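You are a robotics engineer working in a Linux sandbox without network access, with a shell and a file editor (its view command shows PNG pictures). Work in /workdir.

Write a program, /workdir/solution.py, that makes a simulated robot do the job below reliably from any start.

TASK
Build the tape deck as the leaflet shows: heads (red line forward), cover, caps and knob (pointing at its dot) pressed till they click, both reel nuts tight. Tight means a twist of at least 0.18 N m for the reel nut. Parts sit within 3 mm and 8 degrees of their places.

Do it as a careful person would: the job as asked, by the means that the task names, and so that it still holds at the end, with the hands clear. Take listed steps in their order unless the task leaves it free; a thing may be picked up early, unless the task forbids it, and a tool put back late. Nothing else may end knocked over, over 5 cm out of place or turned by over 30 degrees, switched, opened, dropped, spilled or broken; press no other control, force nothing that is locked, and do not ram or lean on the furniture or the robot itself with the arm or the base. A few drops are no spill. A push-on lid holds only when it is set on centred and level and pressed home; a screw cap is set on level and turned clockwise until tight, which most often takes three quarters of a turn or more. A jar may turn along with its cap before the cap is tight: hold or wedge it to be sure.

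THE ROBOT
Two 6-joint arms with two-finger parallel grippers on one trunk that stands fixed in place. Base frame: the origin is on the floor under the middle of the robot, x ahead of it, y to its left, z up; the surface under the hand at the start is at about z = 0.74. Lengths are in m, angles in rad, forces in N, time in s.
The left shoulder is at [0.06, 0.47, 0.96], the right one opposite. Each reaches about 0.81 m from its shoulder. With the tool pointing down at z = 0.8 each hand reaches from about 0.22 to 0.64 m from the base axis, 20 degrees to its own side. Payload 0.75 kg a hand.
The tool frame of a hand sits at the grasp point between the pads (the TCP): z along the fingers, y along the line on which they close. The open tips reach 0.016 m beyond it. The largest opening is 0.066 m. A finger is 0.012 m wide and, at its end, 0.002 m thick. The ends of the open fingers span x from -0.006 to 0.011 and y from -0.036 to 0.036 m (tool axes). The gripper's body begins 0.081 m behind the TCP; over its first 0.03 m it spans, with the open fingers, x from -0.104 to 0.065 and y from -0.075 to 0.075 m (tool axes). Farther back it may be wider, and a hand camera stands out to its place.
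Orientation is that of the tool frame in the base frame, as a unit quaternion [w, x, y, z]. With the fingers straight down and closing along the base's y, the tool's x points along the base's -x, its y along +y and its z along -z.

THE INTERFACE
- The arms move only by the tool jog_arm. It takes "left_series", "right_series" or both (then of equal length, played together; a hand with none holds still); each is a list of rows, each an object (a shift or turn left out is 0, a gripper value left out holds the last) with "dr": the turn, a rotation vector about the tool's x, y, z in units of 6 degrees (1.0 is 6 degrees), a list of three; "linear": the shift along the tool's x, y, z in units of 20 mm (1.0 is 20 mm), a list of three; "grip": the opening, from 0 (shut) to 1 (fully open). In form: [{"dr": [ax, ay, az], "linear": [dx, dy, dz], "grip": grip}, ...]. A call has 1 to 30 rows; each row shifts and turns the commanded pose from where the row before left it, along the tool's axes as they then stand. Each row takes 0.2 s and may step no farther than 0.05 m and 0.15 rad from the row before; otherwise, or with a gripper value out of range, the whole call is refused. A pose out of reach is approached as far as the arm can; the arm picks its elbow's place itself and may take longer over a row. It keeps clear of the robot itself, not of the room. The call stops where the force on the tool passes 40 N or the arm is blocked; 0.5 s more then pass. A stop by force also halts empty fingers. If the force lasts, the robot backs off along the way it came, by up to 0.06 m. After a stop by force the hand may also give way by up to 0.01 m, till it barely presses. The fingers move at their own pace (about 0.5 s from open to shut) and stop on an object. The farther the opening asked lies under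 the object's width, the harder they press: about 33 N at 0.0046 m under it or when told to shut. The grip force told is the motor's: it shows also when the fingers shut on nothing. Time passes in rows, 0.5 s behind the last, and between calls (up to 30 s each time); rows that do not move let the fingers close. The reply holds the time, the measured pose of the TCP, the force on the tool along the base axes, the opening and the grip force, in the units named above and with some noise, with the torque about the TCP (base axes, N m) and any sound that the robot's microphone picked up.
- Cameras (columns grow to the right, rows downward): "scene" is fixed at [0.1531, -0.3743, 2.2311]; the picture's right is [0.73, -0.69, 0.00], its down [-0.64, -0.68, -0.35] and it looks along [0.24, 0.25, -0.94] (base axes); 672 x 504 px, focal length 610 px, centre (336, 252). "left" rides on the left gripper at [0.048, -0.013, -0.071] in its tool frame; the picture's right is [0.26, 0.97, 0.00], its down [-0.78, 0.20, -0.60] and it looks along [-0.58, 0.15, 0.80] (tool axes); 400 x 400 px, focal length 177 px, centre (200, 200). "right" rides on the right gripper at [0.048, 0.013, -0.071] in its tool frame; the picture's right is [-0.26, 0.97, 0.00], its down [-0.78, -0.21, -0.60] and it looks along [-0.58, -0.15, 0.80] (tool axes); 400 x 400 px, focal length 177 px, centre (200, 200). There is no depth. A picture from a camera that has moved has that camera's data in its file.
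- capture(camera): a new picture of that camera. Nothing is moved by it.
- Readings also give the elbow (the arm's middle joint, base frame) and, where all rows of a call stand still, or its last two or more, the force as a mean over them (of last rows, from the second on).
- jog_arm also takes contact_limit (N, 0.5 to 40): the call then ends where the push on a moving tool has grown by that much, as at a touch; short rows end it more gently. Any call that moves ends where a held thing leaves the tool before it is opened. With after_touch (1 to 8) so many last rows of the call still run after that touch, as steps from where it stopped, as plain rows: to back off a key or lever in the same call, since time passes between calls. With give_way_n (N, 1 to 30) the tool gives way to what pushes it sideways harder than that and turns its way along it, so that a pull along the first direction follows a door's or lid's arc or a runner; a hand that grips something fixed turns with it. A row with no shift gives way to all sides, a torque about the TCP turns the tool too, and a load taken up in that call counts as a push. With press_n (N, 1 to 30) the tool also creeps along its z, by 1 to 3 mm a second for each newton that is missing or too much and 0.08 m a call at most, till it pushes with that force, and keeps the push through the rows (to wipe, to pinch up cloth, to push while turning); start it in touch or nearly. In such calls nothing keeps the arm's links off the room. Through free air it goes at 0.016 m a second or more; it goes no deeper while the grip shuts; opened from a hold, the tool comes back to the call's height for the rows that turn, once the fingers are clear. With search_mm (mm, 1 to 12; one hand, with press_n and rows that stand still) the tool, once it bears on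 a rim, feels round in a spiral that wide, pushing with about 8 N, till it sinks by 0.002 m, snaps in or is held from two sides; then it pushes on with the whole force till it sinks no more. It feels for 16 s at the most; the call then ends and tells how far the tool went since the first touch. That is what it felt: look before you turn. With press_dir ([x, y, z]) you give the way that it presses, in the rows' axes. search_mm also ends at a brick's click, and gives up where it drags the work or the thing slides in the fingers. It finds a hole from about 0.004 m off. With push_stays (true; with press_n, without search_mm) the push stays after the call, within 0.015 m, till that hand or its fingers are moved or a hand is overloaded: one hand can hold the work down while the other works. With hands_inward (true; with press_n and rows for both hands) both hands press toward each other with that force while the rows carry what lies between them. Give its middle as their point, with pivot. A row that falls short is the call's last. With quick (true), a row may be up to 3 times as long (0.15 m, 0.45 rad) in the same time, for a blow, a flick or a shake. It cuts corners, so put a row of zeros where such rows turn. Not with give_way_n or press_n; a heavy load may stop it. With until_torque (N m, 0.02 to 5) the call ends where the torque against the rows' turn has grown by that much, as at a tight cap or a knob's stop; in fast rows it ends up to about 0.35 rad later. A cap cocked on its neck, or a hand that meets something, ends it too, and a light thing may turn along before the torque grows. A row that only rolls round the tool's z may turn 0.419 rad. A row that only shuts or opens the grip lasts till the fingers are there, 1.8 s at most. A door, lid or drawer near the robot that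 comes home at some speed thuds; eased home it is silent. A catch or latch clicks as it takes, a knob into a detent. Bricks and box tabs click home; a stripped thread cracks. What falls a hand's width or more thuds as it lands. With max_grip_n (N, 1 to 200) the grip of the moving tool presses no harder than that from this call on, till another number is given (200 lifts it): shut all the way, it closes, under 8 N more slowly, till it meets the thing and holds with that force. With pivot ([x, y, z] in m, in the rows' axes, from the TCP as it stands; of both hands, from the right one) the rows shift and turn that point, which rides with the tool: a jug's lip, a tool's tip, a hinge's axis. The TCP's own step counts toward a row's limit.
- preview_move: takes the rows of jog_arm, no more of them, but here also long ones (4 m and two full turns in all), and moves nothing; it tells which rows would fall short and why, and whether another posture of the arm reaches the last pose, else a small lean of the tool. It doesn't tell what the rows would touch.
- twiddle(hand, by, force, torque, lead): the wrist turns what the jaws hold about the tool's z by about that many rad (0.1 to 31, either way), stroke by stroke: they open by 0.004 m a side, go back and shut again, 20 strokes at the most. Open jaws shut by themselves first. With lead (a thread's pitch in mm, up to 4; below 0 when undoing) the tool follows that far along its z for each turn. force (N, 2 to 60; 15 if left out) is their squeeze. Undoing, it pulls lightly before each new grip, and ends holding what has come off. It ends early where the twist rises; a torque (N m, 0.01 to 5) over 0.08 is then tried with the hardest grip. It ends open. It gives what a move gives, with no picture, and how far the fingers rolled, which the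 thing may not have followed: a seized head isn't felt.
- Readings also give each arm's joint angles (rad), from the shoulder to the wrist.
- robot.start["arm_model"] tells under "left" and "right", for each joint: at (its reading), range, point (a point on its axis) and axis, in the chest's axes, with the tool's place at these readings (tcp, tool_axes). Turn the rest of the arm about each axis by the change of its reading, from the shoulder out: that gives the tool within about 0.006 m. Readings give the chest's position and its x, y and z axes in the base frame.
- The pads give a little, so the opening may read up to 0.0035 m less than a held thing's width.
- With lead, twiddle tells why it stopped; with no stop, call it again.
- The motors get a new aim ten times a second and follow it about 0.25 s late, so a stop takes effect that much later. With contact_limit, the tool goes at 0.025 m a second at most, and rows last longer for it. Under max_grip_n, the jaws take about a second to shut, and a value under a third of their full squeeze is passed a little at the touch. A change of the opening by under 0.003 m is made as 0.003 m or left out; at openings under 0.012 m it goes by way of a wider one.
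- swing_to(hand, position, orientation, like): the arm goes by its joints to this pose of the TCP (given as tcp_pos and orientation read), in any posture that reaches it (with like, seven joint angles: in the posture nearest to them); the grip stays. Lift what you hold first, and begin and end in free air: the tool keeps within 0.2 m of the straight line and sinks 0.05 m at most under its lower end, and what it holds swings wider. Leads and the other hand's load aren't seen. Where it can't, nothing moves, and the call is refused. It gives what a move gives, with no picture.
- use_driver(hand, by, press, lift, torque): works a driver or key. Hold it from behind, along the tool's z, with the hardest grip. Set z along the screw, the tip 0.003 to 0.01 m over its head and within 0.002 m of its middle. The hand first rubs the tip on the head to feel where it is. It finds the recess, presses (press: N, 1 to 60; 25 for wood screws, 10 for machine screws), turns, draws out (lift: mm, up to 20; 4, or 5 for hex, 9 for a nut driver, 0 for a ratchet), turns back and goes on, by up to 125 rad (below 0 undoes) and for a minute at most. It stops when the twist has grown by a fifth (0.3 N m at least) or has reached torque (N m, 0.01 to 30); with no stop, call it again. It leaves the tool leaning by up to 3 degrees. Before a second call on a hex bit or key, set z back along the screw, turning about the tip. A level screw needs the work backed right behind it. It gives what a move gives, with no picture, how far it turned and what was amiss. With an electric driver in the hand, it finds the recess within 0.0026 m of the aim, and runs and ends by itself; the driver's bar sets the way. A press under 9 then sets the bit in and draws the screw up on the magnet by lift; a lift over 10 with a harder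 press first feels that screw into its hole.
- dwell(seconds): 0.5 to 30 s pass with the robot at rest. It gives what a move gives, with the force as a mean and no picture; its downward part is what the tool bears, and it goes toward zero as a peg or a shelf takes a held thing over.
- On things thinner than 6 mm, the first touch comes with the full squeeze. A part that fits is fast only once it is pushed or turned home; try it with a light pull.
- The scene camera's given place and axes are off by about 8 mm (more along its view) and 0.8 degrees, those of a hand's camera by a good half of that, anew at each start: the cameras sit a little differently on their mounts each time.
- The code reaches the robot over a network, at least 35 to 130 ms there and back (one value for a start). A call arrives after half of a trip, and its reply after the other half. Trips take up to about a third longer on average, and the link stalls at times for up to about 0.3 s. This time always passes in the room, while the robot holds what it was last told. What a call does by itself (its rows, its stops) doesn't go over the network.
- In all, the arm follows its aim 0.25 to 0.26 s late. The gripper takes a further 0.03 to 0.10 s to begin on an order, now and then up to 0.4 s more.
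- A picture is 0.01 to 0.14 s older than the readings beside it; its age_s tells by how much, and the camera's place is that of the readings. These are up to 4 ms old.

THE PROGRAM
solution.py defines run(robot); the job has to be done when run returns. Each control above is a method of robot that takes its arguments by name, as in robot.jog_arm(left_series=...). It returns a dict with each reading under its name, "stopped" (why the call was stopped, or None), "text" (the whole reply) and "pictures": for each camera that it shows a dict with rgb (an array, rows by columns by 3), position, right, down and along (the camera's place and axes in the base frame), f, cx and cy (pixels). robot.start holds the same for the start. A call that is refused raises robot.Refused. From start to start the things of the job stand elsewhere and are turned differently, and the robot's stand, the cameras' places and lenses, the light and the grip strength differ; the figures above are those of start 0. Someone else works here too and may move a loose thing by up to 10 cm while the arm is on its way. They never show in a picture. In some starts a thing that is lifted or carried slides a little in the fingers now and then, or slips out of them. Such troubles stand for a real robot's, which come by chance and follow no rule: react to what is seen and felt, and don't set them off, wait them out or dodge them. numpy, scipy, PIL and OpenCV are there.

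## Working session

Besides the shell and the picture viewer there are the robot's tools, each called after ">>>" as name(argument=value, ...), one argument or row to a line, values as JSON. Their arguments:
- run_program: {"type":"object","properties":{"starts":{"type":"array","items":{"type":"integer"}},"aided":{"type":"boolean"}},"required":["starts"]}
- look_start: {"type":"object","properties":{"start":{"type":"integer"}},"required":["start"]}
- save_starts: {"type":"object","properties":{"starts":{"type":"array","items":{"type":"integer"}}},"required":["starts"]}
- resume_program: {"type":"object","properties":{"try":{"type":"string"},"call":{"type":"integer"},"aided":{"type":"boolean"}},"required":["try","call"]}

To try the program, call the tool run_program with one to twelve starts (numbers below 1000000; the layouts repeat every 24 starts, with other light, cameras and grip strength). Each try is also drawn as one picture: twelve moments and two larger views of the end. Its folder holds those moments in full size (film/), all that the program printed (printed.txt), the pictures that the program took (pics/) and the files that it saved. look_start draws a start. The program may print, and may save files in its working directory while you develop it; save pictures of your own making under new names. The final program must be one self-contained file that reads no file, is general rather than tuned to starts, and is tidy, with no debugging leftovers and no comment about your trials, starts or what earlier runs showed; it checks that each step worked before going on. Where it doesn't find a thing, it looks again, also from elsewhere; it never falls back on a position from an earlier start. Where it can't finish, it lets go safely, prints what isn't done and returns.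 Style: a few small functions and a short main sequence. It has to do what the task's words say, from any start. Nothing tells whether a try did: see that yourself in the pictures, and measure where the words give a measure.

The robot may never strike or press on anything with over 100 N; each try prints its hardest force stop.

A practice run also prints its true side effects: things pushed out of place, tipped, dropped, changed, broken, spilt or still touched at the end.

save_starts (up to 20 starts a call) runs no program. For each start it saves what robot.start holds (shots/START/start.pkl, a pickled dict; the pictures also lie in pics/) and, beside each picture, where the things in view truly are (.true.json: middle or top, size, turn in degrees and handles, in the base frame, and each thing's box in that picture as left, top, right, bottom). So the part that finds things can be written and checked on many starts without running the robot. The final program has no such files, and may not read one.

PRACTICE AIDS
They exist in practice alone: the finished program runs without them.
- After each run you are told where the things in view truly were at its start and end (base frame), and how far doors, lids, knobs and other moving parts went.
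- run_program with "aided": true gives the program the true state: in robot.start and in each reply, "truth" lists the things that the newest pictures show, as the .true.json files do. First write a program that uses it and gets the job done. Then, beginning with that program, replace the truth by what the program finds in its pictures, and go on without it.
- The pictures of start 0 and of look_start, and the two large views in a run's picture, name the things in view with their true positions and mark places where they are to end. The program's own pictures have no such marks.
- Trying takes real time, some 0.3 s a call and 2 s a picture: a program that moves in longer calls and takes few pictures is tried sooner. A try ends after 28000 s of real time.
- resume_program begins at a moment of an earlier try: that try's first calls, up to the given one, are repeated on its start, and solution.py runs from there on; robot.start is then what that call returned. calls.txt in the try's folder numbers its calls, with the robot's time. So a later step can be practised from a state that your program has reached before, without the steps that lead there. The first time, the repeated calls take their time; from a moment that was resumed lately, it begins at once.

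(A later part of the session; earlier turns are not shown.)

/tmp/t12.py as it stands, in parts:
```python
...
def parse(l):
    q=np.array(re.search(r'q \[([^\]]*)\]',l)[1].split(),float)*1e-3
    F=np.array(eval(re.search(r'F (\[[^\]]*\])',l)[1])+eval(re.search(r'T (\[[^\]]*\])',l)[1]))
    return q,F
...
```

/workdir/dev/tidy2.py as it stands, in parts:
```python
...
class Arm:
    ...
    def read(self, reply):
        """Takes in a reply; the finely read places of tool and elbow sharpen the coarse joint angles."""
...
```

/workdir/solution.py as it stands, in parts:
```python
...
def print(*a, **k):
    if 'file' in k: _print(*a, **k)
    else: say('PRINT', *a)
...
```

```bash
cd /workdir && python3 dev/strip.py /workdir/solution.py && diff -q solution.py dev/tidy2.py; wc -l solution.py; python3 -c "import ast,sys; ast.parse(open('/workdir/solution.py').read()); print('ok')"; grep -n "open(\|print(" solution.py
```

```text
2258 lines, longest 147
2255 solution.py
ok
1659:                print(f'One view is left out: {trouble}.')
2185:    print(f'Trouble with the {thing}: {trouble}.')
2245:            print(f'The {steps.pop(0).kind} is fitted.')
2247:        print(f'Stopped: {trouble}. Not fitted: {", ".join(step.kind for step in steps)}.')
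```

>>> run_program(
  starts=[192,193,194,195,196,197,198,199,200,201,202,203],
  aided=false,
)

```text
start 192: the program ran to its end; ended at 3854 s after 1782 calls; force stops 0; side effects: none; picture: runs/055_start192/film.png
truly, at the start (base frame, m): reel table middle [0.741, 0.374, 0.748], turned -113.0 degrees; full reel middle [0.616, 0.223, 0.782], turned -111.0 degrees; reel table middle [0.706, -0.46, 0.748], turned 24.0 degrees; empty reel middle [0.657, -0.338, 0.782], turned -74.0 degrees; roller spacer middle [0.42, 0.411, 0.745], turned 127.0 degrees; guide roller middle [0.515, -0.505, 0.747], turned 16.0 degrees; roller spacer middle [0.323, 0.211, 0.745], turned 29.0 degrees; guide roller middle [0.621, -0.542, 0.747], turned 34.0 degrees; roller spacer middle [0.354, -0.005, 0.745], turned -122.0 degrees; pinch roller middle [0.335, -0.172, 0.747], turned 154.0 degrees; reel nut middle [0.34, -0.444, 0.749], turned 143.0 degrees; reel nut middle [0.455, -0.489, 0.749], turned -178.0 degrees; roller cap middle [0.362, -0.257, 0.746], turned -94.0 degrees; roller cap middle [0.431, -0.342, 0.758], turned 74.0 degrees; roller cap middle [0.336, -0.38, 0.746], turned -114.0 degrees; erase head middle [0.523, 0.152, 0.75], turned -35.0 degrees
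truly, at the end (base frame, m): full reel middle [0.583, 0.03, 0.837], turned -29.0 degrees; reel table middle [0.583, -0.13, 0.823], turned -16.0 degrees; empty reel middle [0.583, -0.13, 0.837], turned -4.0 degrees; guide roller middle [0.485, 0.088, 0.832], turned -7.0 degrees; guide roller middle [0.485, -0.188, 0.832], turned 13.0 degrees; pinch roller middle [0.433, -0.144, 0.832], turned 179.0 degrees; reel nut middle [0.583, 0.03, 0.852], turned 10.0 degrees; reel nut middle [0.583, -0.13, 0.852], turned -87.0 degrees; roller cap middle [0.485, 0.088, 0.847], turned -168.0 degrees; roller cap middle [0.485, -0.188, 0.847], turned 162.0 degrees; roller cap middle [0.433, -0.144, 0.847], turned 55.0 degrees; head cover middle [0.457, -0.038, 0.833], turned -90.0 degrees; speed knob middle [0.422, 0.075, 0.825], turned -92.0 degrees
Trouble with the erase head: it has slipped out of the fingers.
The erase head is fitted.
The record head is fitted.
Trouble with the play head: the fingers did not close on it properly.
Trouble with the play head: the fingers did not close on it properly.
Trouble with the play head: the fingers did not close on it properly.
Trouble with the play head: the fingers did not close on it properly.
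Trouble with the play head: the fingers did not close on it properly.
Trouble with the play head: the fingers did not close on it properly.
Trouble with the play head: the fingers did not close on it properly.
Trouble with the play head: the fingers did not close on it properly.
Trouble with the play head: the fingers did not close on it properly.
Trouble with the play head: the fingers did not close on it properly.
The play head is fitted.
The cover is fitted.
The knob is fitted.
The spacer is fitted.
The spacer is fitted.
The spacer is fitted.
The guide roller is fitted.
The guide roller is fitted.
The pinch roller is fitted.
The cap is fitted.
The cap is fitted.
The cap is fitted.
The reel table is fitted.
The reel table is fitted.
The full reel is fitted.
The empty reel is fitted.
The reel nut is fitted.
The reel nut is fitted.

start 193: the program ran to its end; ended at 2580 s after 1249 calls; force stops 0; side effects: none; picture: runs/055_start193/film.png
truly, at the start (base frame, m): reel table middle [0.514, 0.316, 0.748], turned 149.0 degrees; full reel middle [0.651, 0.084, 0.782], turned -100.0 degrees; reel table middle [0.631, -0.672, 0.748], turned 99.0 degrees; empty reel middle [0.633, -0.528, 0.782], turned -44.0 degrees; roller spacer middle [0.548, 0.148, 0.745], turned 111.0 degrees; guide roller middle [0.322, -0.56, 0.747], turned -18.0 degrees; roller spacer middle [0.326, 0.082, 0.745], turned -132.0 degrees; guide roller middle [0.32, -0.363, 0.747], turned -38.0 degrees; roller spacer middle [0.505, -0.008, 0.745], turned -149.0 degrees; pinch roller middle [0.566, -0.414, 0.747], turned -79.0 degrees; reel nut middle [0.396, -0.633, 0.755], turned -119.0 degrees; reel nut middle [0.501, -0.657, 0.754], turned 176.0 degrees;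 roller cap middle [0.413, -0.432, 0.758], turned 32.0 degrees; roller cap middle [0.349, -0.43, 0.746], turned -135.0 degrees; roller cap middle [0.369, -0.511, 0.746], turned 91.0 degrees; erase head middle [0.495, 0.052, 0.758], turned -90.0 degrees
truly, at the end (base frame, m): reel table middle [0.583, -0.12, 0.823], turned 118.0 degrees; full reel middle [0.583, -0.12, 0.837], turned -90.0 degrees; reel table middle [0.583, -0.28, 0.823], turned 42.0 degrees; empty reel middle [0.583, -0.28, 0.837], turned 68.0 degrees; guide roller middle [0.485, -0.338, 0.832], turned 137.0 degrees; guide roller middle [0.485, -0.062, 0.832], turned -141.0 degrees; roller spacer middle [0.485, -0.062, 0.82], turned 171.0 degrees; pinch roller middle [0.433, -0.294, 0.832], turned 37.0 degrees; reel nut middle [0.583, -0.28, 0.852], turned -98.0 degrees; reel nut middle [0.583, -0.12, 0.852], turned -80.0 degrees; roller cap middle [0.485, -0.062, 0.847], turned -5.0 degrees; roller cap middle [0.485, -0.338, 0.847], turned -102.0 degrees; roller cap middle [0.433, -0.294, 0.847], turned -101.0 degrees; head cover middle [0.457, -0.188, 0.833], turned -90.0 degrees; speed knob middle [0.422, -0.075, 0.825], turned -91.0 degrees
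The erase head is fitted.
The record head is fitted.
The play head is fitted.
The cover is fitted.
The knob is fitted.
Trouble with the spacer: it is no longer where it was.
The spacer is fitted.
The spacer is fitted.
The spacer is fitted.
The guide roller is fitted.
The guide roller is fitted.
The pinch roller is fitted.
The cap is fitted.
The cap is fitted.
The cap is fitted.
The reel table is fitted.
The reel table is fitted.
The full reel is fitted.
Trouble with the empty reel: the fingers did not close on it properly.
The empty reel is fitted.
The reel nut is fitted.
The reel nut is fitted.

start 194: the program ran to its end; ended at 3243 s after 1639 calls; force stops 0; side effects: none; picture: runs/055_start194/film.png
truly, at the start (base frame, m): reel table middle [0.745, 0.432, 0.748], turned -26.0 degrees; full reel middle [0.753, 0.285, 0.782], turned -99.0 degrees; reel table middle [0.689, -0.448, 0.748], turned -106.0 degrees; empty reel middle [0.716, -0.311, 0.782], turned -60.0 degrees; roller spacer middle [0.5, 0.305, 0.757], turned 159.0 degrees; guide roller middle [0.377, -0.03, 0.747], turned 54.0 degrees; roller spacer middle [0.381, 0.197, 0.747], turned 173.0 degrees; guide roller middle [0.701, -0.208, 0.747], turned -115.0 degrees; roller spacer middle [0.601, 0.458, 0.745], turned -34.0 degrees; pinch roller middle [0.645, -0.516, 0.747], turned 138.0 degrees; reel nut middle [0.472, -0.455, 0.749], turned -113.0 degrees; reel nut middle [0.532, -0.504, 0.749], turned -162.0 degrees; roller cap middle [0.387, -0.289, 0.746], turned 178.0 degrees; roller cap middle [0.488, -0.285, 0.758], turned -171.0 degrees; roller cap middle [0.481, -0.319, 0.758], turned -165.0 degrees; erase head middle [0.465, 0.23, 0.758], turned -96.0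 degrees
truly, at the end (base frame, m): full reel middle [0.633, 0.08, 0.837], turned 24.0 degrees; reel table middle [0.633, -0.08, 0.823], turned -28.0 degrees; empty reel middle [0.633, -0.08, 0.837], turned -18.0 degrees; guide roller middle [0.535, 0.138, 0.832], turned 44.0 degrees; guide roller middle [0.535, -0.138, 0.832], turned -122.0 degrees; pinch roller middle [0.483, -0.094, 0.832], turned 140.0 degrees; reel nut middle [0.633, 0.08, 0.852], turned 95.0 degrees; reel nut middle [0.633, -0.08, 0.852], turned -53.0 degrees; roller cap middle [0.483, -0.094, 0.847], turned 117.0 degrees; roller cap middle [0.535, 0.138, 0.847], turned 174.0 degrees; roller cap middle [0.535, -0.138, 0.847], turned 127.0 degrees; head cover middle [0.507, 0.012, 0.833], turned -91.0 degrees; speed knob middle [0.472, 0.125, 0.825], turned -91.0 degrees
The erase head is fitted.
The record head is fitted.
The play head is fitted.
The cover is fitted.
The knob is fitted.
The spacer is fitted.
The spacer is fitted.
Trouble with the spacer: no place for the spacer.
The spacer is fitted.
The guide roller is fitted.
The guide roller is fitted.
The pinch roller is fitted.
The cap is fitted.
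The cap is fitted.
The cap is fitted.
The reel table is fitted.
The reel table is fitted.
The full reel is fitted.
Trouble with the empty reel: the fingers did not close on it properly.
The empty reel is fitted.
The reel nut is fitted.
The reel nut is fitted.

start 195: the program ran to its end; ended at 2933 s after 1463 calls; force stops 0; side effects: none; picture: runs/055_start195/film.png
truly, at the start (base frame, m): reel table middle [0.673, 0.21, 0.748], turned 75.0 degrees; full reel middle [0.515, 0.185, 0.782], turned -115.0 degrees; reel table middle [0.617, -0.497, 0.748], turned 166.0 degrees; empty reel middle [0.501, -0.393, 0.782], turned -50.0 degrees; roller spacer middle [0.249, -0.044, 0.745], turned 59.0 degrees; guide roller middle [0.598, -0.195, 0.747], turned -178.0 degrees; roller spacer middle [0.577, 0.33, 0.745], turned 148.0 degrees; roller spacer middle [0.267, 0.21, 0.745], turned -16.0 degrees; pinch roller middle [0.411, -0.324, 0.759], turned -116.0 degrees; roller cap middle [0.246, -0.295, 0.746], turned 178.0 degrees; roller cap middle [0.306, -0.368, 0.758], turned -115.0 degrees; erase head middle [0.439, 0.191, 0.75], turned 33.0 degrees; record head middle [0.378, 0.266, 0.758], turned -88.0 degrees; play head middle [0.503, 0.266, 0.75], turned -69.0 degrees; head cover middle [0.374, 0.361, 0.758], turned -173.0 degrees; speed knob middle [0.296, 0.124, 0.761], turned 97.0 degrees
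truly, at the end (base frame, m): reel table middle [0.475, -0.023, 0.823], turned -140.0 degrees; full reel middle [0.475, -0.023, 0.837], turned -109.0 degrees; reel table middle [0.472, -0.183, 0.823], turned 11.0 degrees; empty reel middle [0.472, -0.183, 0.837], turned 10.0 degrees; guide roller middle [0.378, 0.037, 0.832], turned -137.0 degrees; guide roller middle [0.373, -0.239, 0.832], turned -25.0 degrees; pinch roller middle [0.322, -0.194, 0.832], turned -112.0 degrees; reel nut middle [0.475, -0.023, 0.852], turned 57.0 degrees; reel nut middle [0.472, -0.183, 0.852], turned 173.0 degrees; roller cap middle [0.378, 0.037, 0.847], turned 89.0 degrees; roller cap middle [0.373, -0.239, 0.847], turned 139.0 degrees; roller cap middle [0.321, -0.194, 0.847], turned 38.0 degrees; head cover middle [0.348, -0.088, 0.833], turned -91.0 degrees; speed knob middle [0.315, 0.026, 0.825], turned -91.0 degrees
The erase head is fitted.
The record head is fitted.
The play head is fitted.
The cover is fitted.
The knob is fitted.
The spacer is fitted.
Trouble with the spacer: the fingers did not close on it properly.
The spacer is fitted.
The spacer is fitted.
The guide roller is fitted.
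The guide roller is fitted.
The pinch roller is fitted.
The cap is fitted.
Trouble with the cap: it has slipped out of the fingers.
The cap is fitted.
The cap is fitted.
Trouble with the reel table: it has slipped out of the fingers.
The reel table is fitted.
The reel table is fitted.
The full reel is fitted.
The empty reel is fitted.
The reel nut is fitted.
The reel nut is fitted.

start 196: the program ran to its end; ended at 2689 s after 1283 calls; force stops 0; side effects: none; picture: runs/055_start196/film.png
truly, at the start (base frame, m): reel table middle [0.622, 0.184, 0.748], turned -143.0 degrees; full reel middle [0.53, 0.129, 0.782], turned -113.0 degrees; reel table middle [0.615, -0.349, 0.748], turned 82.0 degrees; empty reel middle [0.476, -0.465, 0.782], turned -97.0 degrees; roller spacer middle [0.539, 0.284, 0.745], turned -37.0 degrees; roller spacer middle [0.248, -0.138, 0.745], turned 33.0 degrees; guide roller middle [0.598, -0.205, 0.747], turned 92.0 degrees; roller spacer middle [0.26, 0.049, 0.745], turned -66.0 degrees; pinch roller middle [0.611, -0.426, 0.747], turned -22.0 degrees; reel nut middle [0.303, -0.616, 0.749], turned 105.0 degrees; reel nut middle [0.476, -0.607, 0.749], turned -31.0 degrees; roller cap middle [0.276, -0.39, 0.758], turned -42.0 degrees; roller cap middle [0.282, -0.438, 0.758], turned -134.0 degrees; roller cap middle [0.318, -0.477, 0.758], turned -14.0 degrees; erase head middle [0.419, 0.045, 0.75], turned -98.0 degrees; record head middle [0.445, 0.282, 0.75], turned 54.0 degrees
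truly, at the end (base frame, m): reel table middle [0.483, -0.07, 0.823], turned -137.0 degrees; full reel middle [0.483, -0.07, 0.837], turned -98.0 degrees; reel table middle [0.483, -0.23, 0.823], turned -84.0 degrees; empty reel middle [0.483, -0.23, 0.837], turned 29.0 degrees; guide roller middle [0.385, -0.288, 0.832], turned 142.0 degrees; guide roller middle [0.386, -0.012, 0.832], turned 89.0 degrees; pinch roller middle [0.333, -0.244, 0.832], turned -116.0 degrees; reel nut middle [0.483, -0.23, 0.852], turned -33.0 degrees; reel nut middle [0.483, -0.07, 0.852], turned 104.0 degrees; roller cap middle [0.385, -0.012, 0.847], turned -131.0 degrees; roller cap middle [0.385, -0.288, 0.847], turned -83.0 degrees; roller cap middle [0.333, -0.244, 0.847], turned -168.0 degrees; head cover middle [0.357, -0.138, 0.833], turned -90.0 degrees; speed knob middle [0.322, -0.025, 0.825], turned -92.0 degrees
The erase head is fitted.
The record head is fitted.
The play head is fitted.
The cover is fitted.
The knob is fitted.
The spacer is fitted.
The spacer is fitted.
The spacer is fitted.
The guide roller is fitted.
The guide roller is fitted.
The pinch roller is fitted.
The cap is fitted.
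The cap is fitted.
The cap is fitted.
The reel table is fitted.
The reel table is fitted.
The full reel is fitted.
The empty reel is fitted.
The reel nut is fitted.
The reel nut is fitted.

start 197: the program ran to its end; ended at 2704 s after 1273 calls; force stops 0; side effects: none; picture: runs/055_start197/film.png
truly, at the start (base frame, m): reel table middle [0.638, 0.33, 0.748], turned -172.0 degrees; full reel middle [0.554, 0.141, 0.782], turned -95.0 degrees; reel table middle [0.252, -0.605, 0.748], turned -113.0 degrees; empty reel middle [0.521, -0.441, 0.782], turned -83.0 degrees; roller spacer middle [0.512, 0.317, 0.745], turned 93.0 degrees; guide roller middle [0.446, -0.449, 0.753], turned 98.0 degrees; roller spacer middle [0.237, -0.171, 0.745], turned -53.0 degrees; roller spacer middle [0.502, 0.246, 0.745], turned -72.0 degrees; pinch roller middle [0.347, -0.408, 0.759], turned 82.0 degrees; reel nut middle [0.395, -0.53, 0.761], turned 81.0 degrees; reel nut middle [0.471, -0.545, 0.749], turned -60.0 degrees; roller cap middle [0.272, -0.355, 0.746], turned 50.0 degrees; roller cap middle [0.344, -0.455, 0.758], turned -83.0 degrees; roller cap middle [0.24, -0.524, 0.746], turned -177.0 degrees; erase head middle [0.441, 0.073, 0.75], turned 171.0 degrees; record head middle [0.433, 0.136, 0.75], turned 103.0 degrees
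truly, at the end (base frame, m): reel table middle [0.483, -0.07, 0.823], turned -172.0 degrees; full reel middle [0.483, -0.07, 0.837], turned -107.0 degrees; reel table middle [0.483, -0.23, 0.823], turned -82.0 degrees; empty reel middle [0.483, -0.23, 0.837], turned -139.0 degrees; guide roller middle [0.385, -0.288, 0.832], turned 34.0 degrees; roller spacer middle [0.386, -0.012, 0.82], turned 49.0 degrees; guide roller middle [0.385, -0.012, 0.832], turned -136.0 degrees; pinch roller middle [0.333, -0.244, 0.832], turned 62.0 degrees; reel nut middle [0.483, -0.07, 0.852], turned 133.0 degrees; reel nut middle [0.483, -0.23, 0.852], turned -163.0 degrees; roller cap middle [0.385, -0.012, 0.847], turned -35.0 degrees; roller cap middle [0.385, -0.288, 0.847], turned 171.0 degrees; roller cap middle [0.333, -0.244, 0.847], turned -125.0 degrees; head cover middle [0.357, -0.138, 0.833], turned -90.0 degrees; speed knob middle [0.322, -0.025, 0.825], turned -92.0 degrees
The erase head is fitted.
The record head is fitted.
The play head is fitted.
The cover is fitted.
The knob is fitted.
The spacer is fitted.
The spacer is fitted.
The spacer is fitted.
The guide roller is fitted.
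The guide roller is fitted.
The pinch roller is fitted.
The cap is fitted.
The cap is fitted.
The cap is fitted.
The reel table is fitted.
The reel table is fitted.
The full reel is fitted.
The empty reel is fitted.
The reel nut is fitted.
The reel nut is fitted.

start 198: the program ran to its end; ended at 1658 s after 764 calls; force stops 0; side effects: none; picture: runs/055_start198/film.png
truly, at the start (base frame, m): reel table middle [0.586, 0.264, 0.748], turned -108.0 degrees; full reel middle [0.525, 0.122, 0.782], turned -98.0 degrees; reel table middle [0.61, -0.538, 0.748], turned 72.0 degrees; empty reel middle [0.601, -0.42, 0.782], turned -91.0 degrees; roller spacer middle [0.612, 0.155, 0.745], turned -79.0 degrees; guide roller middle [0.291, -0.633, 0.747], turned -21.0 degrees; roller spacer middle [0.239, -0.011, 0.745], turned -28.0 degrees; guide roller middle [0.436, -0.648, 0.747], turned 40.0 degrees; roller spacer middle [0.251, 0.128, 0.745], turned 159.0 degrees; pinch roller middle [0.493, -0.521, 0.747], turned -166.0 degrees; reel nut middle [0.366, -0.527, 0.761], turned -9.0 degrees; reel nut middle [0.432, -0.569, 0.749], turned 49.0 degrees; roller cap middle [0.349, -0.372, 0.758], turned 173.0 degrees; roller cap middle [0.257, -0.43, 0.746], turned -161.0 degrees; roller cap middle [0.253, -0.37, 0.746], turned -6.0 degrees; erase head middle [0.446, 0.075, 0.75], turned 180.0 degrees
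truly, at the end (base frame, m): reel table middle [0.586, 0.264, 0.748], turned -108.0 degrees; full reel middle [0.528, 0.121, 0.782], turned -120.0 degrees; reel table middle [0.61, -0.538, 0.748], turned 72.0 degrees; empty reel middle [0.601, -0.42, 0.782], turned -91.0 degrees; roller spacer middle [0.612, 0.155, 0.745], turned -79.0 degrees; guide roller middle [0.291, -0.633, 0.747], turned -21.0 degrees; roller spacer middle [0.239, -0.011, 0.745], turned -28.0 degrees; guide roller middle [0.436, -0.648, 0.747], turned 40.0 degrees; roller spacer middle [0.251, 0.128, 0.745], turned 159.0 degrees; pinch roller middle [0.493, -0.521, 0.747], turned -166.0 degrees; reel nut middle [0.366, -0.527, 0.761], turned -9.0 degrees; reel nut middle [0.432, -0.569, 0.749], turned 49.0 degrees; roller cap middle [0.349, -0.372, 0.758], turned 173.0 degrees; roller cap middle [0.257, -0.43, 0.746], turned -161.0 degrees; roller cap middle [0.253, -0.37, 0.746], turned -6.0 degrees; erase head middle [0.516, 0.039, 0.75], turned -179.0 degrees
Trouble with the erase head: it is no longer where it was.
Stopped: the erase head does not go home. Not fitted: erase head, record head, play head, cover, knob, spacer, spacer, spacer, guide roller, guide roller, pinch roller, cap, cap, cap, reel table, reel table, full reel, empty reel, reel nut, reel nut.

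start 199: the program ran to its end; ended at 2752 s after 1318 calls; force stops 0; side effects: none; picture: runs/055_start199/film.png
truly, at the start (base frame, m): reel table middle [0.521, 0.375, 0.748], turned 163.0 degrees; full reel middle [0.551, 0.236, 0.782], turned -112.0 degrees; reel table middle [0.657, -0.482, 0.748], turned -163.0 degrees; empty reel middle [0.559, -0.35, 0.782], turned -92.0 degrees; roller spacer middle [0.278, -0.028, 0.745], turned 59.0 degrees; guide roller middle [0.311, -0.407, 0.747], turned -58.0 degrees; roller spacer middle [0.304, 0.313, 0.745], turned 141.0 degrees; guide roller middle [0.306, -0.24, 0.747], turned 63.0 degrees; roller spacer middle [0.643, 0.187, 0.745], turned -86.0 degrees; pinch roller middle [0.507, -0.46, 0.747], turned -141.0 degrees; reel nut middle [0.386, -0.497, 0.749], turned -55.0 degrees; reel nut middle [0.428, -0.442, 0.761], turned -93.0 degrees; roller cap middle [0.35, -0.265, 0.758], turned 168.0 degrees; roller cap middle [0.266, -0.301, 0.746], turned -1.0 degrees; roller cap middle [0.401, -0.381, 0.758], turned 149.0 degrees; erase head middle [0.483, 0.236, 0.75], turned -99.0 degrees
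truly, at the end (base frame, m): full reel middle [0.533, 0.03, 0.837], turned -97.0 degrees; reel table middle [0.533, -0.13, 0.823], turned -169.0 degrees; empty reel middle [0.533, -0.13, 0.837], turned -38.0 degrees; guide roller middle [0.435, -0.188, 0.832], turned -53.0 degrees; guide roller middle [0.435, 0.088, 0.832], turned 51.0 degrees; pinch roller middle [0.383, -0.144, 0.832], turned -11.0 degrees; reel nut middle [0.533, -0.13, 0.852], turned 177.0 degrees; reel nut middle [0.533, 0.03, 0.852], turned 27.0 degrees; roller cap middle [0.435, 0.088, 0.847], turned -132.0 degrees; roller cap middle [0.383, -0.144, 0.847], turned -169.0 degrees; roller cap middle [0.435, -0.188, 0.847], turned -124.0 degrees; head cover middle [0.407, -0.038, 0.833], turned -90.0 degrees; speed knob middle [0.372, 0.075, 0.825], turned -93.0 degrees
Trouble with the erase head: it is no longer where it was.
The erase head is fitted.
The record head is fitted.
Trouble with the play head: it has slipped out of the fingers.
The play head is fitted.
The cover is fitted.
The knob is fitted.
The spacer is fitted.
Trouble with the spacer: it has slipped out of the fingers.
Trouble with the spacer: the fingers did not close on it properly.
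Trouble with the spacer: the fingers did not close on it properly.
The spacer is fitted.
The spacer is fitted.
The guide roller is fitted.
The guide roller is fitted.
The pinch roller is fitted.
The cap is fitted.
The cap is fitted.
The cap is fitted.
The reel table is fitted.
The reel table is fitted.
The full reel is fitted.
The empty reel is fitted.
The reel nut is fitted.
The reel nut is fitted.

start 200: the program ran to its end; ended at 2512 s after 1163 calls; force stops 0; side effects: none; picture: runs/055_start200/film.png
truly, at the start (base frame, m): reel table middle [0.488, 0.407, 0.748], turned -163.0 degrees; full reel middle [0.525, 0.158, 0.782], turned -146.0 degrees; reel table middle [0.532, -0.592, 0.748], turned -121.0 degrees; empty reel middle [0.565, -0.421, 0.782], turned -64.0 degrees; roller spacer middle [0.3, -0.007, 0.745], turned -30.0 degrees; guide roller middle [0.301, -0.18, 0.747], turned -79.0 degrees; roller spacer middle [0.516, 0.321, 0.745], turned -78.0 degrees; guide roller middle [0.662, -0.245, 0.747], turned -173.0 degrees; roller spacer middle [0.321, 0.407, 0.745], turned 2.0 degrees; pinch roller middle [0.42, -0.62, 0.747], turned 132.0 degrees; reel nut middle [0.295, -0.537, 0.749], turned 108.0 degrees; reel nut middle [0.421, -0.552, 0.761], turned -65.0 degrees; roller cap middle [0.291, -0.346, 0.746], turned 150.0 degrees; roller cap middle [0.293, -0.447, 0.746], turned -23.0 degrees; roller cap middle [0.386, -0.498, 0.758], turned -81.0 degrees; erase head middle [0.378, 0.085, 0.758], turned -94.0 degrees
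truly, at the end (base frame, m): reel table middle [0.533, -0.07, 0.823], turned -124.0 degrees; full reel middle [0.533, -0.07, 0.837], turned -158.0 degrees; reel table middle [0.533, -0.23, 0.823], turned 126.0 degrees; empty reel middle [0.533, -0.23, 0.837], turned 56.0 degrees; roller spacer middle [0.435, -0.012, 0.82], turned -93.0 degrees; guide roller middle [0.435, -0.012, 0.832], turned -16.0 degrees; guide roller middle [0.435, -0.288, 0.832], turned -173.0 degrees; pinch roller middle [0.383, -0.244, 0.832], turned -94.0 degrees; reel nut middle [0.533, -0.23, 0.852], turned -109.0 degrees; reel nut middle [0.533, -0.07, 0.852], turned 58.0 degrees; roller cap middle [0.435, -0.012, 0.847], turned 66.0 degrees; roller cap middle [0.383, -0.244, 0.847], turned -28.0 degrees; roller cap middle [0.435, -0.288, 0.847], turned 33.0 degrees; head cover middle [0.407, -0.138, 0.833], turned -90.0 degrees; speed knob middle [0.372, -0.025, 0.825], turned -93.0 degrees
The erase head is fitted.
The record head is fitted.
The play head is fitted.
The cover is fitted.
One view is left out: the left arm does not get where it should.
The knob is fitted.
Trouble with the spacer: it has slipped out of the fingers.
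The spacer is fitted.
The spacer is fitted.
The spacer is fitted.
The guide roller is fitted.
The guide roller is fitted.
The pinch roller is fitted.
The cap is fitted.
The cap is fitted.
The cap is fitted.
The reel table is fitted.
The reel table is fitted.
The full reel is fitted.
Trouble with the empty reel: the right hand has met something.
The empty reel is fitted.
The reel nut is fitted.
The reel nut is fitted.

start 201: the program ran to its end; ended at 2671 s after 1308 calls; force stops 0; side effects: none; picture: runs/055_start201/film.png
truly, at the start (base frame, m): reel table middle [0.573, 0.247, 0.748], turned -98.0 degrees; full reel middle [0.655, 0.125, 0.782], turned -108.0 degrees; reel table middle [0.627, -0.592, 0.748], turned 5.0 degrees; empty reel middle [0.594, -0.435, 0.782], turned -99.0 degrees; roller spacer middle [0.447, 0.217, 0.745], turned -102.0 degrees; guide roller middle [0.454, -0.4, 0.759], turned 46.0 degrees; roller spacer middle [0.297, 0.287, 0.745], turned 177.0 degrees; guide roller middle [0.391, -0.634, 0.747], turned 172.0 degrees; roller spacer middle [0.475, 0.071, 0.745], turned 140.0 degrees; pinch roller middle [0.538, -0.537, 0.747], turned -171.0 degrees; reel nut middle [0.368, -0.584, 0.749], turned -120.0 degrees; reel nut middle [0.473, -0.534, 0.749], turned 141.0 degrees; roller cap middle [0.301, -0.363, 0.746], turned -101.0 degrees; roller cap middle [0.371, -0.434, 0.758], turned -92.0 degrees; roller cap middle [0.302, -0.41, 0.746], turned 31.0 degrees; erase head middle [0.528, 0.108, 0.75], turned -179.0 degrees
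truly, at the end (base frame, m): reel table middle [0.533, -0.07, 0.823], turned -71.0 degrees; full reel middle [0.533, -0.07, 0.837], turned -114.0 degrees; reel table middle [0.533, -0.23, 0.823], turned -32.0 degrees; empty reel middle [0.533, -0.23, 0.837], turned -89.0 degrees; guide roller middle [0.435, -0.012, 0.832], turned 117.0 degrees; guide roller middle [0.435, -0.288, 0.832], turned -22.0 degrees; roller spacer middle [0.435, -0.012, 0.82], turned 156.0 degrees; pinch roller middle [0.383, -0.244, 0.832], turned 171.0 degrees; reel nut middle [0.533, -0.23, 0.852], turned 96.0 degrees; reel nut middle [0.533, -0.07, 0.852], turned 70.0 degrees; roller cap middle [0.435, -0.012, 0.847], turned -16.0 degrees; roller cap middle [0.435, -0.288, 0.847], turned 165.0 degrees; roller cap middle [0.383, -0.244, 0.847], turned -133.0 degrees; head cover middle [0.407, -0.138, 0.833], turned -90.0 degrees; speed knob middle [0.372, -0.025, 0.825], turned -90.0 degrees
The erase head is fitted.
The record head is fitted.
The play head is fitted.
The cover is fitted.
The knob is fitted.
The spacer is fitted.
The spacer is fitted.
The spacer is fitted.
The guide roller is fitted.
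The guide roller is fitted.
The pinch roller is fitted.
The cap is fitted.
The cap is fitted.
The cap is fitted.
The reel table is fitted.
The reel table is fitted.
The full reel is fitted.
The empty reel is fitted.
The reel nut is fitted.
The reel nut is fitted.

start 202: the program ran to its end; ended at 2619 s after 1198 calls; force stops 0; side effects: none; picture: runs/055_start202/film.png
truly, at the start (base frame, m): reel table middle [0.666, 0.228, 0.748], turned 34.0 degrees; full reel middle [0.632, 0.11, 0.782], turned -93.0 degrees; reel table middle [0.645, -0.528, 0.748], turned 108.0 degrees; empty reel middle [0.547, -0.434, 0.782], turned -74.0 degrees; roller spacer middle [0.586, 0.257, 0.745], turned -104.0 degrees; guide roller middle [0.48, -0.567, 0.747], turned 128.0 degrees; roller spacer middle [0.296, 0.138, 0.745], turned 76.0 degrees; guide roller middle [0.623, -0.364, 0.747], turned 122.0 degrees; roller spacer middle [0.296, 0.015, 0.745], turned 84.0 degrees; pinch roller middle [0.352, -0.59, 0.747], turned -78.0 degrees; reel nut middle [0.285, -0.567, 0.749], turned 178.0 degrees; reel nut middle [0.425, -0.628, 0.749], turned -168.0 degrees; roller cap middle [0.282, -0.227, 0.746], turned -13.0 degrees; roller cap middle [0.345, -0.422, 0.758], turned -112.0 degrees; roller cap middle [0.304, -0.407, 0.746], turned 25.0 degrees; erase head middle [0.505, 0.068, 0.75], turned 108.0 degrees
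truly, at the end (base frame, m): reel table middle [0.533, -0.07, 0.823], turned 11.0 degrees; full reel middle [0.533, -0.07, 0.837], turned -95.0 degrees; reel table middle [0.533, -0.23, 0.823], turned 89.0 degrees; empty reel middle [0.533, -0.23, 0.837], turned 21.0 degrees; guide roller middle [0.435, -0.288, 0.832], turned 110.0 degrees; guide roller middle [0.435, -0.012, 0.832], turned 98.0 degrees; roller spacer middle [0.435, -0.012, 0.82], turned 166.0 degrees; pinch roller middle [0.383, -0.244, 0.832], turned -148.0 degrees; reel nut middle [0.533, -0.07, 0.852], turned -10.0 degrees; reel nut middle [0.533, -0.23, 0.852], turned 77.0 degrees; roller cap middle [0.435, -0.012, 0.847], turned -105.0 degrees; roller cap middle [0.435, -0.288, 0.847], turned 85.0 degrees; roller cap middle [0.383, -0.244, 0.847], turned -99.0 degrees; head cover middle [0.407, -0.138, 0.833], turned -90.0 degrees; speed knob middle [0.372, -0.025, 0.825], turned -90.0 degrees
Trouble with the erase head: it is no longer where it was.
The erase head is fitted.
The record head is fitted.
The play head is fitted.
The cover is fitted.
The knob is fitted.
The spacer is fitted.
The spacer is fitted.
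The spacer is fitted.
The guide roller is fitted.
The guide roller is fitted.
The pinch roller is fitted.
The cap is fitted.
The cap is fitted.
The cap is fitted.
The reel table is fitted.
The reel table is fitted.
The full reel is fitted.
The empty reel is fitted.
The reel nut is fitted.
The reel nut is fitted.

start 203: the program ran to its end; ended at 3042 s after 1422 calls; force stops 0; side effects: none; picture: runs/055_start203/film.png
truly, at the start (base frame, m): reel table middle [0.628, 0.335, 0.748], turned 29.0 degrees; full reel middle [0.626, 0.08, 0.782], turned -111.0 degrees; reel table middle [0.659, -0.709, 0.748], turned 23.0 degrees; empty reel middle [0.619, -0.486, 0.782], turned -64.0 degrees; roller spacer middle [0.569, 0.188, 0.745], turned 166.0 degrees; guide roller middle [0.694, -0.564, 0.747], turned 33.0 degrees; roller spacer middle [0.47, 0.273, 0.745], turned 152.0 degrees; guide roller middle [0.686, -0.439, 0.747], turned 101.0 degrees; roller spacer middle [0.327, -0.022, 0.745], turned 153.0 degrees; pinch roller middle [0.539, -0.607, 0.755], turned 29.0 degrees; reel nut middle [0.363, -0.619, 0.749], turned -152.0 degrees; reel nut middle [0.441, -0.684, 0.749], turned -81.0 degrees; roller cap middle [0.338, -0.349, 0.746], turned 44.0 degrees; roller cap middle [0.427, -0.487, 0.758], turned 71.0 degrees; roller cap middle [0.363, -0.493, 0.746], turned 20.0 degrees; erase head middle [0.549, 0.006, 0.75], turned -134.0 degrees
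truly, at the end (base frame, m): reel table middle [0.583, -0.12, 0.823], turned 54.0 degrees; full reel middle [0.583, -0.12, 0.837], turned -96.0 degrees; reel table middle [0.583, -0.28, 0.823], turned 0.0 degrees; empty reel middle [0.583, -0.28, 0.837], turned -79.0 degrees; guide roller middle [0.485, -0.338, 0.832], turned -28.0 degrees; guide roller middle [0.485, -0.062, 0.832], turned -134.0 degrees; roller spacer middle [0.485, -0.062, 0.82], turned -12.0 degrees; pinch roller middle [0.433, -0.294, 0.832], turned 25.0 degrees; reel nut middle [0.583, -0.12, 0.852], turned 23.0 degrees; reel nut middle [0.583, -0.28, 0.852], turned -52.0 degrees; roller cap middle [0.485, -0.062, 0.847], turned 6.0 degrees; roller cap middle [0.485, -0.338, 0.847], turned -142.0 degrees; roller cap middle [0.433, -0.294, 0.847], turned -12.0 degrees; head cover middle [0.457, -0.188, 0.833], turned -90.0 degrees; speed knob middle [0.422, -0.075, 0.825], turned -94.0 degrees
The erase head is fitted.
The record head is fitted.
The play head is fitted.
The cover is fitted.
Trouble with the knob: no place for the knob.
The knob is fitted.
The spacer is fitted.
Trouble with the spacer: it has slipped out of the fingers.
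The spacer is fitted.
The spacer is fitted.
Trouble with the guide roller: it has slipped out of the fingers.
The guide roller is fitted.
The guide roller is fitted.
The pinch roller is fitted.
The cap is fitted.
The cap is fitted.
The cap is fitted.
The reel table is fitted.
The reel table is fitted.
The full reel is fitted.
The empty reel is fitted.
The reel nut is fitted.
The reel nut is fitted.
```

View /workdir/runs/055_start198/film.png

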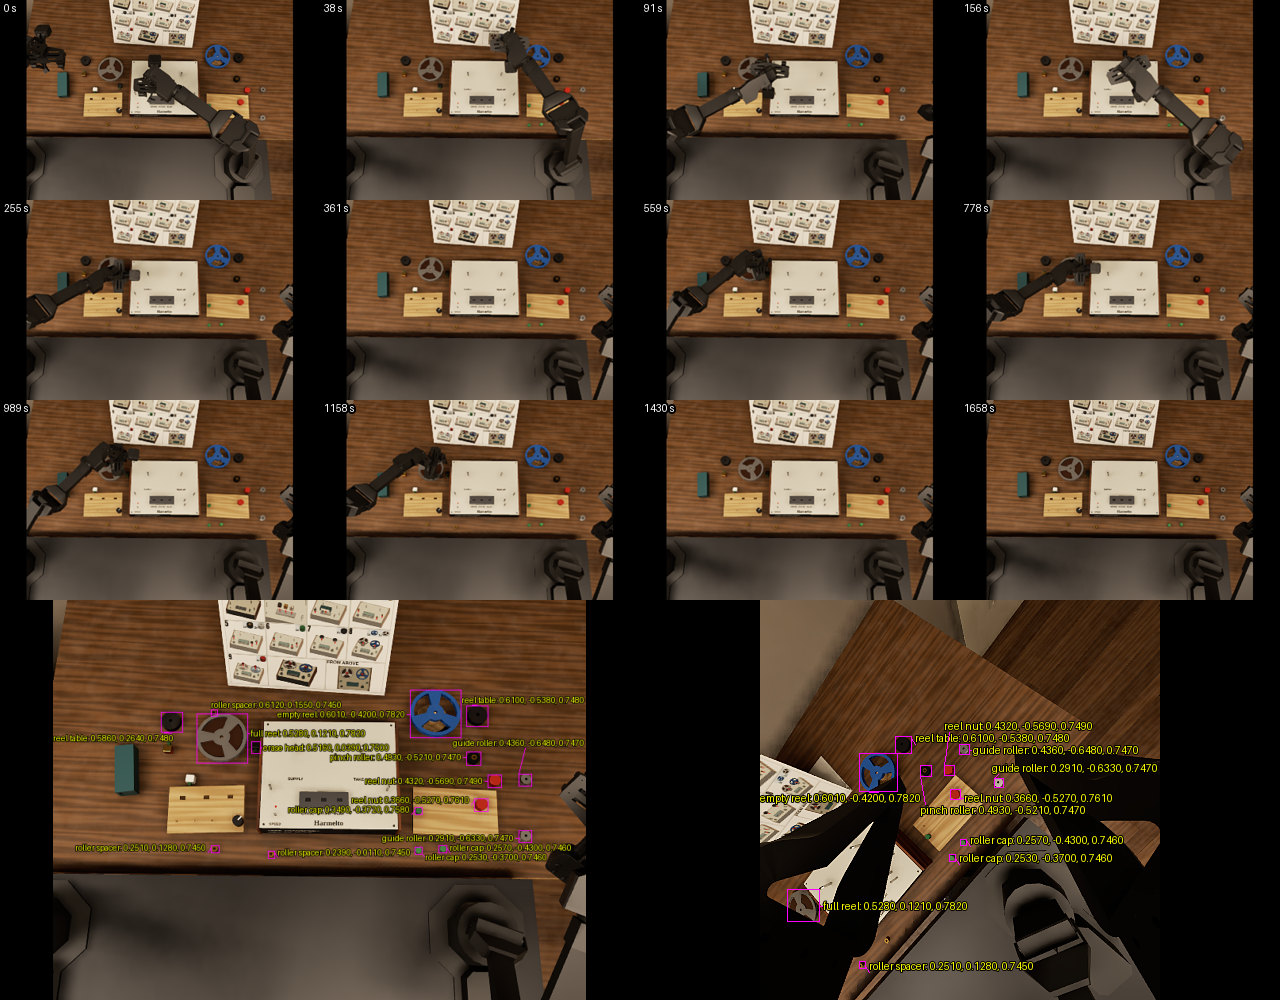

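```bash
cd /workdir && cp solution.py dev/final_055.py && ls runs/055_start198 && ls runs/055_start198/pics | wc -l && sed -n 1,60p runs/055_start198/calls.txt | cut -c1-220
```

```text
calls.txt
film
film.png
pics
printed.txt
solution.py
526
1 2.6 s jog_arm
2 6.1 s jog_arm
3 6.3 s capture
4 10.6 s jog_arm
5 10.8 s capture
6 13.3 s jog_arm
7 13.5 s capture
8 15.9 s jog_arm
9 16.0 s capture
10 18.3 s jog_arm
11 18.4 s capture
12 25.5 s jog_arm
13 28.7 s jog_arm
14 28.8 s capture
15 31.3 s jog_arm
16 31.4 s capture
17 34.1 s jog_arm
18 34.2 s capture
19 38.4 s jog_arm
20 38.5 s capture
21 41.4 s jog_arm
22 41.5 s capture
23 43.9 s jog_arm
24 44.0 s capture
25 46.1 s jog_arm
26 46.3 s capture
27 49.1 s jog_arm
28 49.2 s capture
29 51.1 s jog_arm
30 51.2 s capture
31 53.2 s jog_arm
32 53.3 s capture
33 56.7 s jog_arm
34 61.0 s jog_arm
35 61.2 s capture
36 65.0 s jog_arm
37 65.1 s capture
38 67.3 s jog_arm
39 67.4 s capture
40 69.6 s jog_arm
41 69.7 s capture
42 71.7 s jog_arm
43 71.9 s capture
44 78.8 s jog_arm
45 82.2 s jog_arm
46 82.3 s capture
47 84.7 s jog_arm
48 84.8 s capture
49 87.2 s jog_arm
50 87.4 s capture
51 91.2 s jog_arm
52 91.3 s capture
53 93.6 s jog_arm
54 93.8 s capture
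55 96.3 s jog_arm
56 96.4 s capture
57 98.5 s jog_arm
58 98.7 s capture
59 101.5 s jog_arm
60 101.6 s capture
```

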